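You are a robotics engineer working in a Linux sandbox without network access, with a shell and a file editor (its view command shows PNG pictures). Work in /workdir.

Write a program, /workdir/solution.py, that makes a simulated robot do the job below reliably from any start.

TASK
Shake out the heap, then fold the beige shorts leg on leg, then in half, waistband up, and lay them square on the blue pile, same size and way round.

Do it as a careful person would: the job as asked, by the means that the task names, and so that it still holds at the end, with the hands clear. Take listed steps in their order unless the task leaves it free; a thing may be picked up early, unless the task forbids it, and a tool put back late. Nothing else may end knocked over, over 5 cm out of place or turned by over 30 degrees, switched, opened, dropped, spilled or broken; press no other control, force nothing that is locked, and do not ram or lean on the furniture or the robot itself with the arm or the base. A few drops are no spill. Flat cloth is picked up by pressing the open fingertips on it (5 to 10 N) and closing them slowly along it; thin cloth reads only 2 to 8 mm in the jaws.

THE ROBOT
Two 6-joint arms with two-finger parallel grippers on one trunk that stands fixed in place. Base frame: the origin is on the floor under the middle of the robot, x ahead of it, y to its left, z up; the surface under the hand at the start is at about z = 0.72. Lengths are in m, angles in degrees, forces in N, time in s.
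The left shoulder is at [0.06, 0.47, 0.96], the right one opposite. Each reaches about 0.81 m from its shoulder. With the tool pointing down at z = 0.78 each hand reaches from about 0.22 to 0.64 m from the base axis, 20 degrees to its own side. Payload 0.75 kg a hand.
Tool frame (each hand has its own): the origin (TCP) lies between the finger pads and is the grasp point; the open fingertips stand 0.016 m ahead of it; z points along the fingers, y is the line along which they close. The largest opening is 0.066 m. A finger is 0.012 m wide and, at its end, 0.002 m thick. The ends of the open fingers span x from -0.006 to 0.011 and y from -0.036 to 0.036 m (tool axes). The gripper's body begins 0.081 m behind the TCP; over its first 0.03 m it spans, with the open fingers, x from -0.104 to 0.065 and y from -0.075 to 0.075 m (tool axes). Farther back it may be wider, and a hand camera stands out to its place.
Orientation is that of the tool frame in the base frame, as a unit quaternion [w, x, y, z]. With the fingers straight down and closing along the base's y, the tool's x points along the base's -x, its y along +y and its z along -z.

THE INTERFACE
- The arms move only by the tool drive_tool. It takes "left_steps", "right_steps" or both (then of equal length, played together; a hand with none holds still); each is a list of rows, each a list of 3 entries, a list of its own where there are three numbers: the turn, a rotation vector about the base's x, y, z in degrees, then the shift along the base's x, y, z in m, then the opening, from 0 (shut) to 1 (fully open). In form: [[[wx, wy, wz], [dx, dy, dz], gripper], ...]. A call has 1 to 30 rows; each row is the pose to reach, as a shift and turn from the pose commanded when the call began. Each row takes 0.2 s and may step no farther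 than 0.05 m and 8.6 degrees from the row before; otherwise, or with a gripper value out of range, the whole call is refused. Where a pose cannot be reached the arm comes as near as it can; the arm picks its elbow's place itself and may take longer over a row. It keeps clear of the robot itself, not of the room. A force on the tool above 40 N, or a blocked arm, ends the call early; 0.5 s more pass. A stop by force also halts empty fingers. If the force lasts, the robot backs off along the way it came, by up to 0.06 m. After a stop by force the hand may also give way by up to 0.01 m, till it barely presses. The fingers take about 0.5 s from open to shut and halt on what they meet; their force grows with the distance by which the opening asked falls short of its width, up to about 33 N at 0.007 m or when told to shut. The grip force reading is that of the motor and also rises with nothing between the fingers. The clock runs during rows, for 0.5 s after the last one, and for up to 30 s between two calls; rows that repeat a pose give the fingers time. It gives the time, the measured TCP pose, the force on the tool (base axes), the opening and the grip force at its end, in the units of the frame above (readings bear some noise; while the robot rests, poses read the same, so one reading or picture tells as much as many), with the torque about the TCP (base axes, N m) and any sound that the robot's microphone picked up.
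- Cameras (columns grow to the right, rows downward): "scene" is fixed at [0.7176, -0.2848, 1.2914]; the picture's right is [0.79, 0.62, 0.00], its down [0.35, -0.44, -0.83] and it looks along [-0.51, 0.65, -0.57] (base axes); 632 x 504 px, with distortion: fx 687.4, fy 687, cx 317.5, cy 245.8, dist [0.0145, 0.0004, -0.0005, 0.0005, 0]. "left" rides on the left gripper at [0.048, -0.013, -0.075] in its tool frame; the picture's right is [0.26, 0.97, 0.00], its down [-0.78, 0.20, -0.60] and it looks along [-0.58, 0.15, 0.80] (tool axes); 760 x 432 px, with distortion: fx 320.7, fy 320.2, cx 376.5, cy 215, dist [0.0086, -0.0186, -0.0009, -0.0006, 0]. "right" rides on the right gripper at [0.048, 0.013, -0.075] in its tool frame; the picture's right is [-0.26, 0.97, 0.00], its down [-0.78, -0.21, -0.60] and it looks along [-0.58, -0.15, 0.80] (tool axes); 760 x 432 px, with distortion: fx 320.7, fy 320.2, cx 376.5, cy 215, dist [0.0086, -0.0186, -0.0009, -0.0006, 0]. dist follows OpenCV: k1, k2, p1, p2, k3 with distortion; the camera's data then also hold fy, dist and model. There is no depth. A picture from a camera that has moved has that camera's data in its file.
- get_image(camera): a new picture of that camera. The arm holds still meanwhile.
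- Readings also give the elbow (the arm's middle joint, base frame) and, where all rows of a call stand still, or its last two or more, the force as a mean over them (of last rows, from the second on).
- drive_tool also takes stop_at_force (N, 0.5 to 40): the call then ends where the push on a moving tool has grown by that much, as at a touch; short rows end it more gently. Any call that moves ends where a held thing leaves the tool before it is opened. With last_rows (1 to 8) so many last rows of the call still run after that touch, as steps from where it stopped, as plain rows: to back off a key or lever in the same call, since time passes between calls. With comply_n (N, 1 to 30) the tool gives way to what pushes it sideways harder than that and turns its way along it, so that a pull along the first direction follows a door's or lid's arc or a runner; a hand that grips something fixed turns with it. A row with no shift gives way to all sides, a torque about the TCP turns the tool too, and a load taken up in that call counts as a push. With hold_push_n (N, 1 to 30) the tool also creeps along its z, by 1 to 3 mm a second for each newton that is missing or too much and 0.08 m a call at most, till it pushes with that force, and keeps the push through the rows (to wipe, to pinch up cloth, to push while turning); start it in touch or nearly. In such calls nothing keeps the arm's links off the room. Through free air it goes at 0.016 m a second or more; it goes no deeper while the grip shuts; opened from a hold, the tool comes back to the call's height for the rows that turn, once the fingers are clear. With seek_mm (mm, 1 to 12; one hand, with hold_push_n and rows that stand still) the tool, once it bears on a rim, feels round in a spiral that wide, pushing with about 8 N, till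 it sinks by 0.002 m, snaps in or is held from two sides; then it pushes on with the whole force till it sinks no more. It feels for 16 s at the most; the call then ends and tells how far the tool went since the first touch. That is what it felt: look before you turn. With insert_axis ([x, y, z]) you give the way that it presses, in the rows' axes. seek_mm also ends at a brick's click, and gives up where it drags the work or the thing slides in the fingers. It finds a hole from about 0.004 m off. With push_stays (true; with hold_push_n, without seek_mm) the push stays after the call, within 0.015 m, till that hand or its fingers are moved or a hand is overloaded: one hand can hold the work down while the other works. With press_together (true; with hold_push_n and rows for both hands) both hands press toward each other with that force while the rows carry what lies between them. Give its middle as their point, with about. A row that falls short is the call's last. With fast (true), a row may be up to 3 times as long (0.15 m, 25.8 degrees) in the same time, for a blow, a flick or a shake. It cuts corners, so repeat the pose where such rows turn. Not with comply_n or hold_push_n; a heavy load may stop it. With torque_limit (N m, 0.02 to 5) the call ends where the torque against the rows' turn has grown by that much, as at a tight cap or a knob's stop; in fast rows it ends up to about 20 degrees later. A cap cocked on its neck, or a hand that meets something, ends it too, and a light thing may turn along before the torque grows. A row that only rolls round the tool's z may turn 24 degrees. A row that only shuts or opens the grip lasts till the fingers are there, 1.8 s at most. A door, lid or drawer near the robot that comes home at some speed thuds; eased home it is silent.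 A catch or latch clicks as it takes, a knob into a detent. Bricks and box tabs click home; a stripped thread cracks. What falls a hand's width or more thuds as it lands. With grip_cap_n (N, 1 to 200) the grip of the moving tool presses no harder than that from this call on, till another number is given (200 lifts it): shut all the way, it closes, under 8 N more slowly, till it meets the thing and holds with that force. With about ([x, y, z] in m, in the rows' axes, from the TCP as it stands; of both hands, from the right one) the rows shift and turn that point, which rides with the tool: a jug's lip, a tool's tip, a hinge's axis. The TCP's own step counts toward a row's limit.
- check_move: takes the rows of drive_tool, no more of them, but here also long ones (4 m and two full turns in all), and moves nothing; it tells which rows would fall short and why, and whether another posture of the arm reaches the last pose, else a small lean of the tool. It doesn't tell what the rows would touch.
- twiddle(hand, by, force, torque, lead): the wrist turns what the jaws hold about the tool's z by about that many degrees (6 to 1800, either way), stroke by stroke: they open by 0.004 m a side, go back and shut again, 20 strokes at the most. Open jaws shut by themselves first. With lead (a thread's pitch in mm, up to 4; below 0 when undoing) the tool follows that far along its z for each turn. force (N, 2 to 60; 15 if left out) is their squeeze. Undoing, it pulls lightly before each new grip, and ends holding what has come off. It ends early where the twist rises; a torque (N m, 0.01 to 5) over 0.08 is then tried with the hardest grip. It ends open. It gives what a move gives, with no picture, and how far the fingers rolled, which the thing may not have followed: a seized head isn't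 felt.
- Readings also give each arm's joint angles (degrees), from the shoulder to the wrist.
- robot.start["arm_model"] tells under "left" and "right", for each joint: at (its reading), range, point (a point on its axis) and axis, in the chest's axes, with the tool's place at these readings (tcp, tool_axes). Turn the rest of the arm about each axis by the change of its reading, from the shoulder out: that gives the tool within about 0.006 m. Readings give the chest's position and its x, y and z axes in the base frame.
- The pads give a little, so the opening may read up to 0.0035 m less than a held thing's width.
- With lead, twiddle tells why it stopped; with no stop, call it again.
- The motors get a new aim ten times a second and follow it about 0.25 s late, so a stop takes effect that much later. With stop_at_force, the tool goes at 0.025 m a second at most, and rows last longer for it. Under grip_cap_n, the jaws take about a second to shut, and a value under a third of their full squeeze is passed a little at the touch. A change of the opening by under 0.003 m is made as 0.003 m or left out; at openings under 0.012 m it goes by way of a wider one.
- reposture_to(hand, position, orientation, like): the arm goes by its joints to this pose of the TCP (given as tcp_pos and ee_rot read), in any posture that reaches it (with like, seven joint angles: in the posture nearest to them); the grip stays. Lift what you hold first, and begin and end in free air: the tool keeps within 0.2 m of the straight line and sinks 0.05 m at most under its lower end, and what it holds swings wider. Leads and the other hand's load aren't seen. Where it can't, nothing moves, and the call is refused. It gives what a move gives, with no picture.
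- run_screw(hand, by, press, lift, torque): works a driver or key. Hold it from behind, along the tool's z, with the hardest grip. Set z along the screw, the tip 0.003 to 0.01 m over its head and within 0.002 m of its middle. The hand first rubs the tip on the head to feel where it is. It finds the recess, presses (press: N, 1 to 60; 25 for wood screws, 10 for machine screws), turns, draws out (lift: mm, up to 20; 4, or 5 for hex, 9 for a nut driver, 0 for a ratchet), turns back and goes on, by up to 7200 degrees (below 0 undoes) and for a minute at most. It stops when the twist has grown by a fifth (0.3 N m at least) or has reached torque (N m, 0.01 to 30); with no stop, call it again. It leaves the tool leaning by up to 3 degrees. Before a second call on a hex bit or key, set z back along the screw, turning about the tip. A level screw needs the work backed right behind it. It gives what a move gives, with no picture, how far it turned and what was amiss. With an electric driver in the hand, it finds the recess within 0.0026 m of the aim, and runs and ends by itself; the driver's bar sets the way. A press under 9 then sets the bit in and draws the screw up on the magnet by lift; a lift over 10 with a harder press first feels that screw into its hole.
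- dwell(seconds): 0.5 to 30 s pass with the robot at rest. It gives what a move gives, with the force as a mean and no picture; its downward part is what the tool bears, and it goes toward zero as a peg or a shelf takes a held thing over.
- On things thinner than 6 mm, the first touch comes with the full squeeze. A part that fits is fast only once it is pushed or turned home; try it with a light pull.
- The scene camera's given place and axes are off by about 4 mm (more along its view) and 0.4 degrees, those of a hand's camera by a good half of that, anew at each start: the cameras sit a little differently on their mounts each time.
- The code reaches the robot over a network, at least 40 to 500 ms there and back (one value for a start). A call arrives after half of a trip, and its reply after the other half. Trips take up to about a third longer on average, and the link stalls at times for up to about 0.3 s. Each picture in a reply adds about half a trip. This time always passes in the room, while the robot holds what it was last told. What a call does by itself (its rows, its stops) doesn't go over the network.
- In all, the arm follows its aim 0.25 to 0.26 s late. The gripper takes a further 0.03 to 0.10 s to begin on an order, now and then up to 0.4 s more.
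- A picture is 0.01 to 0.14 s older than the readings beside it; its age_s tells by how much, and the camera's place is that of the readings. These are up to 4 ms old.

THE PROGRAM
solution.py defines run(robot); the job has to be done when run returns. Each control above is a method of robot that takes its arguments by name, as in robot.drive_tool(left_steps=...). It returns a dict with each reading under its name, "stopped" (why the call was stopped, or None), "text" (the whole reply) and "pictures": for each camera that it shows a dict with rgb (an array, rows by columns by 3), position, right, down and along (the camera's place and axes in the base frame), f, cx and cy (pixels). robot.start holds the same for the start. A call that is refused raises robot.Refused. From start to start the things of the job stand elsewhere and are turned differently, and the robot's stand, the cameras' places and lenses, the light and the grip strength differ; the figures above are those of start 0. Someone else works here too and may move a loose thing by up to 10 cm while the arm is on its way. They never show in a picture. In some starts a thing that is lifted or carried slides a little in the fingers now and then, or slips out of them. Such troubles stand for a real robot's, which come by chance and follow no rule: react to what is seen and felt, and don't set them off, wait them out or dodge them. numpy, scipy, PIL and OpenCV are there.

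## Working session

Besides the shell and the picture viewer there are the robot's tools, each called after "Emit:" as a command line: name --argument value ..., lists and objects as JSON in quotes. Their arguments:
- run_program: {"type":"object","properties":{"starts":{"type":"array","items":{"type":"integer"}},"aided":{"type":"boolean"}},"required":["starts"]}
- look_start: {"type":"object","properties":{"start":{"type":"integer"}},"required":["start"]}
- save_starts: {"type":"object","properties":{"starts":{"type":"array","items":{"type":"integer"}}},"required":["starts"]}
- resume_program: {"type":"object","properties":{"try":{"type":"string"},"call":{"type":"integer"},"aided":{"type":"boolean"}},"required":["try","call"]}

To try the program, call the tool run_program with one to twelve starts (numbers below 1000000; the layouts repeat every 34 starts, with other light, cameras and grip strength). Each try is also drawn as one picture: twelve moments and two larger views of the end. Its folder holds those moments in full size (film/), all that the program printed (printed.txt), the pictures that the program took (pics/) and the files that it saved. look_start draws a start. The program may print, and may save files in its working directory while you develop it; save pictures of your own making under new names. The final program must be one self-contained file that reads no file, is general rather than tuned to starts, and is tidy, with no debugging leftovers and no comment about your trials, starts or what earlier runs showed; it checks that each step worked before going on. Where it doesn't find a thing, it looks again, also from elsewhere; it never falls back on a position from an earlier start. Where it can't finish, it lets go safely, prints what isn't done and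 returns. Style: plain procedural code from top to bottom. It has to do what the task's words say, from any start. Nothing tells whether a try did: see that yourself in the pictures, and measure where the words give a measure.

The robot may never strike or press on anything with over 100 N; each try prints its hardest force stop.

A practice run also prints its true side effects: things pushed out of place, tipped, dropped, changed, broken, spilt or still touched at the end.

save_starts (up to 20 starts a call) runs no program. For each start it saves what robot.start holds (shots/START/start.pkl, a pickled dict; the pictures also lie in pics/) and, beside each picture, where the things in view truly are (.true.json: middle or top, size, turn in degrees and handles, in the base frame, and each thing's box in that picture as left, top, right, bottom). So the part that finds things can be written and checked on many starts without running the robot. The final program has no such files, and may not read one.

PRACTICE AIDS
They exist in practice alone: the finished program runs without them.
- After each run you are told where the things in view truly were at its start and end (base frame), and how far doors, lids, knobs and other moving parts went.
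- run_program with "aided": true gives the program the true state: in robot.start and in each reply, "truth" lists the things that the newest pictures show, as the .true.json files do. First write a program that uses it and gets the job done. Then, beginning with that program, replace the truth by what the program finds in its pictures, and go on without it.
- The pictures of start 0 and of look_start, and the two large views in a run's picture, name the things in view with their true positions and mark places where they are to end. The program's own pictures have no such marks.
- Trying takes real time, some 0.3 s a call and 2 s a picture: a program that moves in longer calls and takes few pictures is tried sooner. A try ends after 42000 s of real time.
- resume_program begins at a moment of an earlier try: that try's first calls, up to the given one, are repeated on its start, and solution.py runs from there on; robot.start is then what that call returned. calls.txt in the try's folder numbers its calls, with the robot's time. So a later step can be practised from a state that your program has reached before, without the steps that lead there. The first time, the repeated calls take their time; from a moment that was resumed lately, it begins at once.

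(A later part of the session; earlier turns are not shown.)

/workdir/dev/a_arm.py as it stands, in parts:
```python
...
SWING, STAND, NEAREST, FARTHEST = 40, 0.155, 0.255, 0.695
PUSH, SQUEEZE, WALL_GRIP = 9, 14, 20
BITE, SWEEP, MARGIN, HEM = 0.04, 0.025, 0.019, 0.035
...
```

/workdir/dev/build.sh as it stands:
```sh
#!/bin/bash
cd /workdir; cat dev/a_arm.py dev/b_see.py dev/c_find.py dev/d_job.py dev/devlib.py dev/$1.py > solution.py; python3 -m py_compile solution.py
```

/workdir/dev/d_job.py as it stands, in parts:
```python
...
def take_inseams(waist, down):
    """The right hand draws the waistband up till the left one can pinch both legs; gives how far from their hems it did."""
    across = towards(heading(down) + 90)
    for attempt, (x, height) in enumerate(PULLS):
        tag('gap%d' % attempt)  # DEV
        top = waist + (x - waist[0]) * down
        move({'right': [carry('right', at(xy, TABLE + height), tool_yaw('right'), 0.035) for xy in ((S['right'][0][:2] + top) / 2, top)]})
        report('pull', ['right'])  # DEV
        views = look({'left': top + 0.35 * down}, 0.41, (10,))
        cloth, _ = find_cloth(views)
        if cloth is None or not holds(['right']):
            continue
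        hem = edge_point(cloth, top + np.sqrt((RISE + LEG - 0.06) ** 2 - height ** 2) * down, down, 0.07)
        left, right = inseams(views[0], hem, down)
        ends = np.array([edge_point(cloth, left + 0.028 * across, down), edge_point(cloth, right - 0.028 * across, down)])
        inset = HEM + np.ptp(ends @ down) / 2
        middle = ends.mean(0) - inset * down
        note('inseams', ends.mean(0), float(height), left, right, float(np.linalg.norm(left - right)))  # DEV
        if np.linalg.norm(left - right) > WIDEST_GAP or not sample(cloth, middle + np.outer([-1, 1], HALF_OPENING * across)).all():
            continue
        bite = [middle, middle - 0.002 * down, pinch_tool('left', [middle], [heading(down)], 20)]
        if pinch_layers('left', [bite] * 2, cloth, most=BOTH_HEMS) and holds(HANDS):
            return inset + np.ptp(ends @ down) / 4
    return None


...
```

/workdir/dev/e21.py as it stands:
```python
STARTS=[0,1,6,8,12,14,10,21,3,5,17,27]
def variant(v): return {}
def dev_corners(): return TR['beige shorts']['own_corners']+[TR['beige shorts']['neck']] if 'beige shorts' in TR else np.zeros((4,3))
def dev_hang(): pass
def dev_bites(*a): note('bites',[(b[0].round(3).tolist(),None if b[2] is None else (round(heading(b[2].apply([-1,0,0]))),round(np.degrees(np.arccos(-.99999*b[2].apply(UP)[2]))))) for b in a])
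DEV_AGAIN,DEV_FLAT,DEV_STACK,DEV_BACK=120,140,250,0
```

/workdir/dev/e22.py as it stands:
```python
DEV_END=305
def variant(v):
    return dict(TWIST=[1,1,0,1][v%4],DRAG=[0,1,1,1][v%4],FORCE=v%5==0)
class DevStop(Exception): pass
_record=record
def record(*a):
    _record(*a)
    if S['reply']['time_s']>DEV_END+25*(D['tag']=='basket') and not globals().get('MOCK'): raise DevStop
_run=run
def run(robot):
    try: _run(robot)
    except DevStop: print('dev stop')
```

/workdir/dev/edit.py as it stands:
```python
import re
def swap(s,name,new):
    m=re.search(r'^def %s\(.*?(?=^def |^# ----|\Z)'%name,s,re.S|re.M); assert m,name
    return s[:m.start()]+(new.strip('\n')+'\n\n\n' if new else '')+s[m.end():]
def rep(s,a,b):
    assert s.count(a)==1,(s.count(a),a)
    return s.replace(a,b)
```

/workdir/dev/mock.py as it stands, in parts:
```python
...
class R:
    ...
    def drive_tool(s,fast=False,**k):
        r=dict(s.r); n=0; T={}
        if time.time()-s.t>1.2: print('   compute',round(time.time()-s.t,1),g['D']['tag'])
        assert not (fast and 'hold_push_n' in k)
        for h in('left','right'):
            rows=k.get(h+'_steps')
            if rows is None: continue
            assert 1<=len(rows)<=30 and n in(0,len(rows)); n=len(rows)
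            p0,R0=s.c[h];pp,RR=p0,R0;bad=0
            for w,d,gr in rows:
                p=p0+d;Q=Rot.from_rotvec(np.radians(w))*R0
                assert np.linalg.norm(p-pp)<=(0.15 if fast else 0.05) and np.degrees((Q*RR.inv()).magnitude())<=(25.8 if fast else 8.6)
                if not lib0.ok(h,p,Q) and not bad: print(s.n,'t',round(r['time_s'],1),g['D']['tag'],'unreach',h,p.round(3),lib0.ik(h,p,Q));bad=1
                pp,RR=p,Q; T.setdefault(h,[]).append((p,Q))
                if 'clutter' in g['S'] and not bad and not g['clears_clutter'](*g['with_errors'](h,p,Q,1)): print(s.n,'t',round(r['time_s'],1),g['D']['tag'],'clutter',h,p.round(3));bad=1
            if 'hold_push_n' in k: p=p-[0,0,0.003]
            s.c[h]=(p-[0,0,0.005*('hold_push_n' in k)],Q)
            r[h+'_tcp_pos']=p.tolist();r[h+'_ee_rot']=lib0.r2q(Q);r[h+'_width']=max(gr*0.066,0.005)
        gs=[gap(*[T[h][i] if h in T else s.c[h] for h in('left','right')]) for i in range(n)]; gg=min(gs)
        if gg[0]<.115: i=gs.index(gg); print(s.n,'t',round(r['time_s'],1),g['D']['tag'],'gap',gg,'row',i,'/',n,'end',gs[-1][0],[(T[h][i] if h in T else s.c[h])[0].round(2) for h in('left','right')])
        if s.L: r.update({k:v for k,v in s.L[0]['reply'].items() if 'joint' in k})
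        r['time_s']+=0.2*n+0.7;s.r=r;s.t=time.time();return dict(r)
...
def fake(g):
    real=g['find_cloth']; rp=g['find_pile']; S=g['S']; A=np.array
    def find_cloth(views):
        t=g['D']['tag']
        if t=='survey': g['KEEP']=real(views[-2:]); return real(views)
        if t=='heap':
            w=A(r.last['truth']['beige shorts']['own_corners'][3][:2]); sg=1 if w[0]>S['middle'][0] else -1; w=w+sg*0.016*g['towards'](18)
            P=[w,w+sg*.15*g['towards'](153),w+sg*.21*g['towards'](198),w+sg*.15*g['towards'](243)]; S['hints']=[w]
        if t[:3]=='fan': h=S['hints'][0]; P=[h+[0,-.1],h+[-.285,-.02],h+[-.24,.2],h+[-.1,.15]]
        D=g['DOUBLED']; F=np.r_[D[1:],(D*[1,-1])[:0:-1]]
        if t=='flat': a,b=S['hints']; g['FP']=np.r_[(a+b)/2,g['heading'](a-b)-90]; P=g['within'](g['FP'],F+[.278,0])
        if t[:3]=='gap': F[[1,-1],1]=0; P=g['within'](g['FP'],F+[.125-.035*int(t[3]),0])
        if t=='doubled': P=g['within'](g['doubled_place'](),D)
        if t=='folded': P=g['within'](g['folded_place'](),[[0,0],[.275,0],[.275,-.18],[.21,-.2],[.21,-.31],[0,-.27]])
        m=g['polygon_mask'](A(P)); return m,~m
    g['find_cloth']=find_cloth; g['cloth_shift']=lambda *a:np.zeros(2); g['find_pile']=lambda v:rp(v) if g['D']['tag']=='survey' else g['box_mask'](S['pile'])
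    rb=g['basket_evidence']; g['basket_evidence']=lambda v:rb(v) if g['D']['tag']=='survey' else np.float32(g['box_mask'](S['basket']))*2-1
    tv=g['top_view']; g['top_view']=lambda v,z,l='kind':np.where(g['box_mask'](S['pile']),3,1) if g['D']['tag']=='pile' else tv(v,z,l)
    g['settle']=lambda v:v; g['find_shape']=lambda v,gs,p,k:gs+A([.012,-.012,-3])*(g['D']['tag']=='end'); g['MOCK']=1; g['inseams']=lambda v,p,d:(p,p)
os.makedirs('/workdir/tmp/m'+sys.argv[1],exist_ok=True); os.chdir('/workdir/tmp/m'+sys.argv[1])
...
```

```bash
cd /workdir/dev; sed -n 3,5p e21.py >> devlib.py; python3 - <<'E'
from edit import *
s=open('mock.py').read()
s=rep(s,"D=g['DOUBLED']; F=","D=A([(-.278,0),(0,0),(.2,.04),(.2,.305),(0,.28),(-.278,.185)]); F=")
s=rep(s,"g['doubled_place'](),D)","g['doubled_place'](),g['DOUBLED'])")
s=rep(s,"max(gr*0.066,0.005)","max(gr*0.066,0.003 if g['D']['tag']=='heap' else 0.005)")
s=rep(s,"g['MOCK']=1;","g['MOCK']=1; g['misfit']=lambda *a:0.01; g['variant']=lambda v:eval(os.environ.get('VAR','{}')); g['waist_ends']=lambda c,a,b:[(a+b)/2+k*.19*g['unit'](a-b) for k in(1,-1)];")
s=rep(s,"if 'clutter' in g['S'] and not bad","if 'clutter' in g['S'] and g['D']['tag'] not in('survey','basket') and not bad")
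open('mock.py','w').write(s)
E
./build.sh e22; cd ..; export VAR="dict(TWIST=1,DRAG=1,FORCE=1)"; sed -i 's/^PUSH, SQUEEZE, WALL_GRIP = 9, 14, 20/PUSH, NUDGE, SQUEEZE, WALL_GRIP = 9, 3, 14, 20/' dev/a_arm.py; dev/build.sh e22; (python3 dev/mock.py 17 6 & python3 dev/mock.py 3 21; wait) 2>&1 | cut -c1-170 | tail -60
```

```text
[6|192.5] place [0.58, 0.09, 103.0]
[7|224.8] place [0.445, 0.25, -15.0]
[10|399.2] place [0.58, 0.09, 103.0]
[11|431.5] place [0.445, 0.25, -15.0]
[7|185.1] place [0.59, 0.09, 103.0]
[8|217.8] place [0.385, 0.19, -10.0]
[10|385.2] place [0.57, 0.07, 106.0]
[12|417.9] place [0.385, 0.19, -10.0]
[6|190.5] place [0.56, 0.1, 100.0]
[8|222.6] place [0.46, 0.4, -35.0]
[10|397.6] place [0.56, 0.1, 100.0]
[11|429.9] place [0.475, 0.4, -40.0]
   compute 3.3 survey
3 t 172.1 gap0 gap (0.075, 'motor', 'motor') row 2 / 12 end 0.086 [array([ 0.48, -0.02,  1.  ]), array([ 0.19, -0.01,  0.87])]
3 t 175.5 hover gap (0.108, 'f4', 'motor') row 0 / 3 end 0.131 [array([0.52, 0.03, 0.8 ]), array([ 0.19, -0.01,  0.87])]
3 t 378.8 gap0 gap (0.075, 'motor', 'motor') row 2 / 12 end 0.086 [array([ 0.48, -0.02,  1.  ]), array([ 0.19, -0.01,  0.87])]
3 t 382.2 hover gap (0.108, 'f4', 'motor') row 0 / 3 end 0.131 [array([0.52, 0.03, 0.8 ]), array([ 0.19, -0.01,  0.87])]
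Not done: the folded shorts lie 6.6 cm off the pile.
3 time 510 basket
   compute 4.2 survey
Not done: the folded shorts lie 7.3 cm off the pile.
21 time 507 basket
[7|184.1] place [0.56, 0.1, 100.0]
[8|216.4] place [0.505, 0.415, -45.0]
[10|384.4] place [0.56, 0.1, 100.0]
[12|416.7] place [0.505, 0.415, -45.0]
   compute 4.6 survey
17 t 164.3 gap0 gap (0.083, 'f4', 'motor') row 12 / 13 end 0.083 [array([0.5 , 0.05, 0.8 ]), array([0.19, 0.02, 0.86])]
17 t 167.9 hover gap (0.105, 'f4', 'motor') row 0 / 3 end 0.125 [array([0.53, 0.05, 0.8 ]), array([0.19, 0.02, 0.86])]
17 t 364.8 gap0 gap (0.083, 'f4', 'motor') row 12 / 13 end 0.083 [array([0.5 , 0.05, 0.8 ]), array([0.19, 0.02, 0.86])]
17 t 368.4 hover gap (0.105, 'f4', 'motor') row 0 / 3 end 0.125 [array([0.53, 0.05, 0.8 ]), array([0.19, 0.02, 0.86])]
Not done: the folded shorts lie 7.7 cm off the pile.
17 time 495 basket
   compute 4.8 survey
Not done: the folded shorts lie 6.7 cm off the pile.
6 time 497 basket
```

```bash
cd /workdir; sed -i 's/top + 0.35 \* down/top + 0.37 * down/' dev/d_job.py; grep -E "\] (flat|fling|shake left|centre|span|inseams|doubled|folded|nudge )" tmp/m17/log.txt | head -24 | cut -c1-120
```

```text
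[5|30.0]    corner * [0.302, 0.154] 90 round 0.6 runs [0.168, 0.164] span 0.0
[5|30.0]    corner * [0.436, 0.087] 90 round 0.7 runs [0.164, 0.166] span 0.0
[5|30.0]    corner * [0.369, 0.288] 90 round 1.1 runs [0.166, 0.164] span 0.0
[5|30.0]    corner * [0.502, 0.219] 90 round 0.9 runs [0.168, 0.164] span 0.0
[5|47.4]    corner * [0.302, 0.154] 90 round 0.6 runs [0.168, 0.164] span 0.0
[5|47.4]    corner * [0.436, 0.087] 90 round 0.7 runs [0.164, 0.166] span 0.0
[5|47.4]    corner * [0.369, 0.288] 90 round 1.1 runs [0.166, 0.164] span 0.0
[5|47.4]    corner * [0.502, 0.219] 90 round 0.9 runs [0.168, 0.164] span 0.0
[6|64.8]    corner * [0.302, 0.154] 90 round 0.6 runs [0.168, 0.164] span 0.0
[6|64.8]    corner * [0.436, 0.087] 90 round 0.7 runs [0.164, 0.166] span 0.0
[6|64.8]    corner * [0.369, 0.288] 90 round 1.1 runs [0.166, 0.164] span 0.0
[6|64.8]    corner * [0.502, 0.219] 90 round 0.9 runs [0.168, 0.164] span 0.0
[6|79.1] shake left [0.383, 0.112, 1.412] err [0, 0, 0] r [0.0, 0.0, -0.0] Fz 0.5 w 5.0 g 0.0
[6|89.0]    corner * [0.616, -0.019] 53 round 5.7 runs [0.24, 0.24] span 0.184
[6|89.0]    corner * [0.376, 0.281] 81 round 2.2 runs [0.24, 0.178] span 0.348
[6|89.0]    corner * [0.33, 0.06] 95 round 1.2 runs [0.24, 0.24] span 0.325
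[6|106.4] shake left [0.282, 0.254, 1.317] err [0, 0, 0] r [0.0, 0.0, -0.0] Fz 0.5 w 5.0 g 0.0
[6|106.4] fling [0.31, 0.07, 5.0] 0.31
[6|121.6] flat [0.268, 0.225] [0.298, -0.154] 0.38 0.984
[6|121.6] centre [0.283, 0.035] 0.478
[6|139.4] shake left [0.284, 0.259, 1.317] err [0, 0, 0] r [-0.0, 0.0, -0.0] Fz 0.5 w 5.0 g 0.0
[6|139.4] fling [0.31, 0.07, 5.0] 0.31
[6|148.6] flat [0.265, 0.259] [0.295, -0.119] 0.38 0.985
[6|148.6] centre [0.278, 0.07] 0.482
```

```bash
cd /workdir; sed -i "s/0.003 if g\['D'\]\['tag'\]=='heap'/0.003 if g.get('LT')=='heap'/; s/        t=g\['D'\]\['tag'\]$/        t=g['LT']=g['D']['tag']/" dev/mock.py; dev/build.sh e22; VAR="dict(TWIST=1,DRAG=0,FORCE=0)" python3 dev/mock.py 5 2>&1 | cut -c1-150
```

```text
[4|148.3] place [0.58, 0.07, 106.0]
[6|179.0] place [0.385, 0.19, -15.0]
   compute 2.7 survey
5 t 127.7 gap0 gap (0.083, 'f4', 'motor') row 12 / 13 end 0.083 [array([0.5 , 0.05, 0.81]), array([0.19, 0.02, 0.87])]
5 t 131.3 hover gap (0.107, 'f4', 'motor') row 0 / 3 end 0.124 [array([0.53, 0.05, 0.8 ]), array([0.19, 0.02, 0.87])]
5 t 157.5 doubled gap (0.093, 'wr', 'y+') row 14 / 20 end 0.154 [array([0.5 , 0.05, 0.9 ]), array([ 0.39, -0.  ,  1.02])]
Not done: the folded shorts lie 8.0 cm off the pile.
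5 time 255 basket
```

Emit:
run_program --starts '[138,153,90,71,141,55,88,165,109,142,72,46]' --aided true

```text
start 138: the program ran to its end; ended at 314 s after 165 calls; force stops 1, the hardest at 42 N; side effects: shorts is still touched; picture: runs/026_start138/film.png
truly, at the start (base frame, m): beige shorts middle [0.461, -0.06, 0.753], its own corners (two of the hem, then the upper outer ends) [[0.507, -0.071, 0.721], [0.498, 0.059, 0.721], [0.393, 0.058, 0.726], [0.368, -0.091, 0.722]], the middle of its top edge [0.441, 0.015, 0.721], 18% lying open; work basket middle [0.628, -0.384, 0.765], turned -24.0 degrees
truly, at the end (base frame, m): beige shorts middle [0.465, 0.036, 0.742], its own corners (two of the hem, then the upper outer ends) [[0.68, 0.01, 0.722], [0.276, 0.167, 0.733], [0.318, 0.152, 0.728], [0.477, 0.112, 0.728]], the middle of its top edge [0.356, 0.128, 0.748], 29% lying open; pile board middle [0.453, 0.39, 0.724], turned -109.0 degrees; folded blue shorts middle [0.447, 0.386, 0.752], turned -108.0 degrees; folded blue shorts middle [0.454, 0.391, 0.736], turned -111.0 degrees
dev stop

start 153: the program ran to its end; ended at 284 s after 158 calls; force stops 0; side effects: none; picture: runs/026_start153/film.png
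truly, at the start (base frame, m): beige shorts middle [0.461, -0.061, 0.753], its own corners (two of the hem, then the upper outer ends) [[0.507, -0.071, 0.721], [0.498, 0.059, 0.721], [0.393, 0.057, 0.726], [0.368, -0.091, 0.722]], the middle of its top edge [0.441, 0.015, 0.721], 18% lying open; work basket middle [0.663, -0.387, 0.765], turned 24.0 degrees
truly, at the end (base frame, m): beige shorts middle [0.372, 0.415, 0.77], its own corners (two of the hem, then the upper outer ends) [[0.382, 0.239, 0.762], [0.389, 0.228, 0.773], [0.518, 0.34, 0.781], [0.488, 0.362, 0.797]], the middle of its top edge [0.549, 0.5, 0.765], 31% lying open; folded blue shorts middle [0.386, 0.39, 0.752], turned -101.0 degrees; folded blue shorts middle [0.393, 0.395, 0.736], turned -103.0 degrees; pile board middle [0.391, 0.394, 0.724], turned -102.0 degrees

start 90: the program ran to its end; ended at 292 s after 151 calls; force stops 0; side effects: none; picture: runs/026_start90/film.png
truly, at the start (base frame, m): beige shorts middle [0.461, -0.061, 0.753], its own corners (two of the hem, then the upper outer ends) [[0.507, -0.071, 0.721], [0.498, 0.059, 0.721], [0.393, 0.057, 0.726], [0.368, -0.091, 0.722]], the middle of its top edge [0.441, 0.015, 0.721], 18% lying open; work basket middle [0.595, -0.396, 0.765], turned -7.0 degrees; folded blue shorts middle [0.437, 0.405, 0.752], turned -76.0 degrees; folded blue shorts middle [0.441, 0.412, 0.736], turned -79.0 degrees; pile board middle [0.44, 0.411, 0.724], turned -78.0 degrees
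truly, at the end (base frame, m): beige shorts middle [0.422, 0.415, 0.771], its own corners (two of the hem, then the upper outer ends) [[0.484, 0.244, 0.747], [0.541, 0.262, 0.768], [0.568, 0.414, 0.772], [0.57, 0.423, 0.786]], the middle of its top edge [0.537, 0.573, 0.761], 32% lying open; folded blue shorts middle [0.437, 0.406, 0.752], turned -76.0 degrees; folded blue shorts middle [0.441, 0.412, 0.736], turned -79.0 degrees; pile board middle [0.44, 0.411, 0.724], turned -78.0 degrees; work basket middle [0.588, -0.392, 0.765], turned -7.0 degrees

start 71: the program ran to its end; ended at 310 s after 142 calls; force stops 0; side effects: none; picture: runs/026_start71/film.png
truly, at the start (base frame, m): beige shorts middle [0.449, -0.019, 0.753], its own corners (two of the hem, then the upper outer ends) [[0.403, -0.009, 0.721], [0.412, -0.138, 0.721], [0.517, -0.137, 0.726], [0.542, 0.011, 0.722]], the middle of its top edge [0.469, -0.095, 0.721], 18% lying open; folded blue shorts middle [0.457, 0.425, 0.752], turned -75.0 degrees
truly, at the end (base frame, m): beige shorts middle [0.5, -0.009, 0.727], its own corners (two of the hem, then the upper outer ends) [[0.717, -0.143, 0.722], [0.668, 0.293, 0.73], [0.237, 0.099, 0.74], [0.34, -0.22, 0.748]], the middle of its top edge [0.277, -0.07, 0.727], 86% lying open
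dev stop

start 141: the program ran to its end; ended at 313 s after 169 calls; force stops 2, the hardest at 42 N; side effects: none; picture: runs/026_start141/film.png
truly, at the start (base frame, m): beige shorts middle [0.449, -0.019, 0.753], its own corners (two of the hem, then the upper outer ends) [[0.403, -0.009, 0.721], [0.412, -0.139, 0.721], [0.517, -0.137, 0.726], [0.542, 0.011, 0.722]], the middle of its top edge [0.469, -0.095, 0.721], 18% lying open; folded blue shorts middle [0.441, 0.371, 0.752], turned -110.0 degrees; folded blue shorts middle [0.449, 0.375, 0.736], turned -112.0 degrees; pile board middle [0.447, 0.375, 0.724], turned -111.0 degrees
truly, at the end (base frame, m): beige shorts middle [0.405, -0.013, 0.729], its own corners (two of the hem, then the upper outer ends) [[0.383, -0.22, 0.723], [0.692, -0.078, 0.722], [0.336, 0.227, 0.74], [0.379, 0.162, 0.748]], the middle of its top edge [0.22, 0.13, 0.732], 55% lying open
dev stop

start 55: the program ran to its end; ended at 306 s after 160 calls; force stops 0; side effects: shorts is still touched; picture: runs/026_start55/film.png
truly, at the start (base frame, m): beige shorts middle [0.399, 0.181, 0.753], its own corners (two of the hem, then the upper outer ends) [[0.353, 0.191, 0.721], [0.362, 0.061, 0.721], [0.467, 0.063, 0.726], [0.492, 0.211, 0.722]], the middle of its top edge [0.419, 0.105, 0.721], 18% lying open; folded blue shorts middle [0.408, 0.643, 0.752], turned -92.0 degrees; folded blue shorts middle [0.414, 0.649, 0.736], turned -95.0 degrees; pile board middle [0.412, 0.649, 0.724], turned -94.0 degrees; work basket middle [0.529, -0.188, 0.765], turned 8.0 degrees
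truly, at the end (base frame, m): beige shorts middle [0.489, 0.079, 0.749], its own corners (two of the hem, then the upper outer ends) [[0.437, 0.158, 0.725], [0.513, 0.168, 0.721], [0.614, 0.071, 0.839], [0.61, 0.092, 0.857]], the middle of its top edge [0.587, -0.013, 0.722], 25% lying open; work basket middle [0.774, -0.237, 0.765], turned 2.0 degrees
dev stop

start 88: the program ran to its end; ended at 297 s after 158 calls; force stops 0; side effects: none; picture: runs/026_start88/film.png
truly, at the start (base frame, m): beige shorts middle [0.449, 0.181, 0.753], its own corners (two of the hem, then the upper outer ends) [[0.403, 0.191, 0.721], [0.412, 0.061, 0.721], [0.517, 0.063, 0.726], [0.542, 0.211, 0.722]], the middle of its top edge [0.469, 0.105, 0.721], 18% lying open; folded blue shorts middle [0.433, 0.578, 0.752], turned -85.0 degrees; folded blue shorts middle [0.438, 0.585, 0.736], turned -88.0 degrees; pile board middle [0.436, 0.584, 0.724], turned -87.0 degrees
truly, at the end (base frame, m): beige shorts middle [0.413, 0.594, 0.767], its own corners (two of the hem, then the upper outer ends) [[0.447, 0.417, 0.735], [0.48, 0.437, 0.747], [0.571, 0.558, 0.757], [0.546, 0.566, 0.775]], the middle of its top edge [0.552, 0.735, 0.759], 31% lying open; folded blue shorts middle [0.381, 0.601, 0.751], turned -71.0 degrees; folded blue shorts middle [0.437, 0.585, 0.736], turned -88.0 degrees; pile board middle [0.436, 0.584, 0.724], turned -87.0 degrees

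start 165: the program ran to its end; ended at 312 s after 151 calls; force stops 0; side effects: none; picture: runs/026_start165/film.png
truly, at the start (base frame, m): beige shorts middle [0.449, 0.181, 0.753], its own corners (two of the hem, then the upper outer ends) [[0.403, 0.191, 0.721], [0.412, 0.062, 0.721], [0.517, 0.063, 0.726], [0.542, 0.211, 0.722]], the middle of its top edge [0.469, 0.105, 0.721], 18% lying open; work basket middle [0.556, -0.197, 0.765], turned 5.0 degrees; folded blue shorts middle [0.457, 0.618, 0.752], turned -70.0 degrees; folded blue shorts middle [0.46, 0.626, 0.736], turned -73.0 degrees; pile board middle [0.459, 0.625, 0.724], turned -71.0 degrees
truly, at the end (base frame, m): beige shorts middle [0.49, 0.234, 0.732], its own corners (two of the hem, then the upper outer ends) [[0.4, 0.096, 0.721], [0.413, 0.082, 0.734], [0.575, 0.095, 0.724], [0.563, 0.093, 0.737]], the middle of its top edge [0.691, 0.227, 0.738], 30% lying open
dev stop

start 109: the program ran to its end; ended at 307 s after 167 calls; force stops 0; side effects: shorts is still touched; picture: runs/026_start109/film.png
truly, at the start (base frame, m): beige shorts middle [0.449, 0.181, 0.753], its own corners (two of the hem, then the upper outer ends) [[0.403, 0.191, 0.721], [0.412, 0.061, 0.721], [0.517, 0.063, 0.726], [0.542, 0.211, 0.722]], the middle of its top edge [0.469, 0.105, 0.721], 18% lying open; folded blue shorts middle [0.384, 0.602, 0.752], turned -78.0 degrees; folded blue shorts middle [0.388, 0.609, 0.736], turned -80.0 degrees; pile board middle [0.387, 0.608, 0.724], turned -79.0 degrees; work basket middle [0.63, -0.234, 0.765], turned -3.0 degrees
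truly, at the end (base frame, m): beige shorts middle [0.436, 0.189, 0.75], its own corners (two of the hem, then the upper outer ends) [[0.487, 0.187, 0.721], [0.222, 0.426, 0.734], [0.511, 0.138, 0.732], [0.576, 0.216, 0.858]], the middle of its top edge [0.549, 0.123, 0.781], 35% lying open
dev stop

start 142: the program ran to its end; ended at 317 s after 160 calls; force stops 0; side effects: shorts is still touched; picture: runs/026_start142/film.png
truly, at the start (base frame, m): beige shorts middle [0.411, 0.19, 0.753], its own corners (two of the hem, then the upper outer ends) [[0.457, 0.179, 0.721], [0.448, 0.309, 0.721], [0.343, 0.308, 0.726], [0.318, 0.159, 0.722]], the middle of its top edge [0.391, 0.265, 0.721], 18% lying open; folded blue shorts middle [0.4, 0.631, 0.752], turned -74.0 degrees; work basket middle [0.573, -0.131, 0.765], turned -9.0 degrees; pile board middle [0.403, 0.637, 0.724], turned -75.0 degrees
truly, at the end (base frame, m): beige shorts middle [0.444, 0.123, 0.749], its own corners (two of the hem, then the upper outer ends) [[0.278, 0.173, 0.727], [0.398, 0.365, 0.73], [0.575, 0.015, 0.752], [0.536, -0.005, 0.749]], the middle of its top edge [0.623, 0.094, 0.863], 31% lying open; work basket middle [0.772, -0.192, 0.765], turned 2.0 degrees
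dev stop

start 72: the program ran to its end; ended at 306 s after 166 calls; force stops 0; side effects: shorts is still touched; picture: runs/026_start72/film.png
truly, at the start (base frame, m): beige shorts middle [0.449, 0.031, 0.753], its own corners (two of the hem, then the upper outer ends) [[0.403, 0.041, 0.721], [0.412, -0.089, 0.721], [0.517, -0.087, 0.726], [0.542, 0.061, 0.722]], the middle of its top edge [0.469, -0.045, 0.721], 18% lying open; folded blue shorts middle [0.394, 0.459, 0.752], turned -86.0 degrees
truly, at the end (base frame, m): beige shorts middle [0.421, 0.223, 0.759], its own corners (two of the hem, then the upper outer ends) [[0.463, 0.157, 0.721], [0.28, 0.472, 0.776], [0.499, 0.138, 0.721], [0.492, 0.298, 0.888]], the middle of its top edge [0.505, 0.223, 0.765], 28% lying open; folded blue shorts middle [0.394, 0.459, 0.752], turned -86.0 degrees; pile board middle [0.398, 0.464, 0.724], turned -87.0 degrees; folded blue shorts middle [0.4, 0.465, 0.736], turned -89.0 degrees
dev stop

start 46: the program ran to its end; ended at 318 s after 189 calls; force stops 0; side effects: none; picture: runs/026_start46/film.png
truly, at the start (base frame, m): beige shorts middle [0.449, 0.031, 0.753], its own corners (two of the hem, then the upper outer ends) [[0.403, 0.041, 0.721], [0.412, -0.089, 0.721], [0.517, -0.087, 0.726], [0.542, 0.061, 0.722]], the middle of its top edge [0.469, -0.045, 0.721], 18% lying open; folded blue shorts middle [0.403, 0.416, 0.752], turned -100.0 degrees; folded blue shorts middle [0.41, 0.422, 0.736], turned -103.0 degrees; pile board middle [0.408, 0.421, 0.724], turned -101.0 degrees
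truly, at the end (base frame, m): beige shorts middle [0.497, 0.098, 0.733], its own corners (two of the hem, then the upper outer ends) [[0.467, -0.09, 0.722], [0.63, 0.179, 0.721], [0.689, 0.179, 0.734], [0.572, -0.053, 0.747]], the middle of its top edge [0.643, 0.117, 0.75], 40% lying open
dev stop
```

```bash
cd /workdir; ls dev; for f in a_arm b_see c_find d_job; do cp dev/$f.py dev/${f}_026.py; done; wc -l dev/a_arm.py dev/b_see.py dev/c_find.py dev/d_job.py dev/devlib.py dev/e22.py; ls runs | tail -14
```

```text
a_arm.py
a_arm_018.py
a_arm_019.py
a_arm_020.py
a_arm_021.py
a_arm_022.py
a_arm_023.py
a_arm_025.py
a_arm_old.py
b_see.py
b_see_025.py
brief.py
build.sh
c_find.py
c_find_019.py
c_find_020.py
c_find_021.py
c_find_022.py
c_find_023.py
c_find_025.py
cal.py
chain.py
d_job.py
d_job_012.py
d_job_014.py
d_job_017.py
d_job_018.py
d_job_019.py
d_job_020.py
d_job_021.py
d_job_022.py
d_job_023.py
d_job_024.py
d_job_025.py
devlib.py
e1.py
e10.py
e11.py
e12.py
e13.py
e14.py
e15.py
e16.py
e17.py
e18.py
e19.py
e2.py
e20.py
e21.py
e22.py
e3.py
e4.py
e5.py
e6.py
e7.py
e8.py
e9.py
edit.py
fitk.py
ids.py
lay.py
lg.sh
lib0.py
lib1.py
lib2.py
mock.py
mock_v.py
show.py
t_arm.py
t_b.py
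t_b2.py
t_b3.py
t_base.py
t_bask.py
t_blue.py
t_cal.py
t_corner.py
t_dbl.py
t_dbl2.py
t_dbl3.py
t_fan.py
t_fit.py
t_gap.py
t_half.py
t_heap.py
t_heapc.py
t_hem.py
t_legs.py
t_len.py
t_moved.py
t_n.py
t_pair.py
t_place.py
t_prior.py
t_sc.py
t_seam.py
t_shape.py
t_size.py
t_skid.py
t_top.py
t_tow.py
t_w.py
t_watch.py
t_wb.py
t_x.py
t_y.py
t_y2.py
t_z.py
u.py
widths.py
  246 dev/a_arm.py
  275 dev/b_see.py
  180 dev/c_find.py
  801 dev/d_job.py
   39 dev/devlib.py
   12 dev/e22.py
 1553 total
025_start38
025_start50
026_start109
026_start138
026_start141
026_start142
026_start153
026_start165
026_start46
026_start55
026_start71
026_start72
026_start88
026_start90
```

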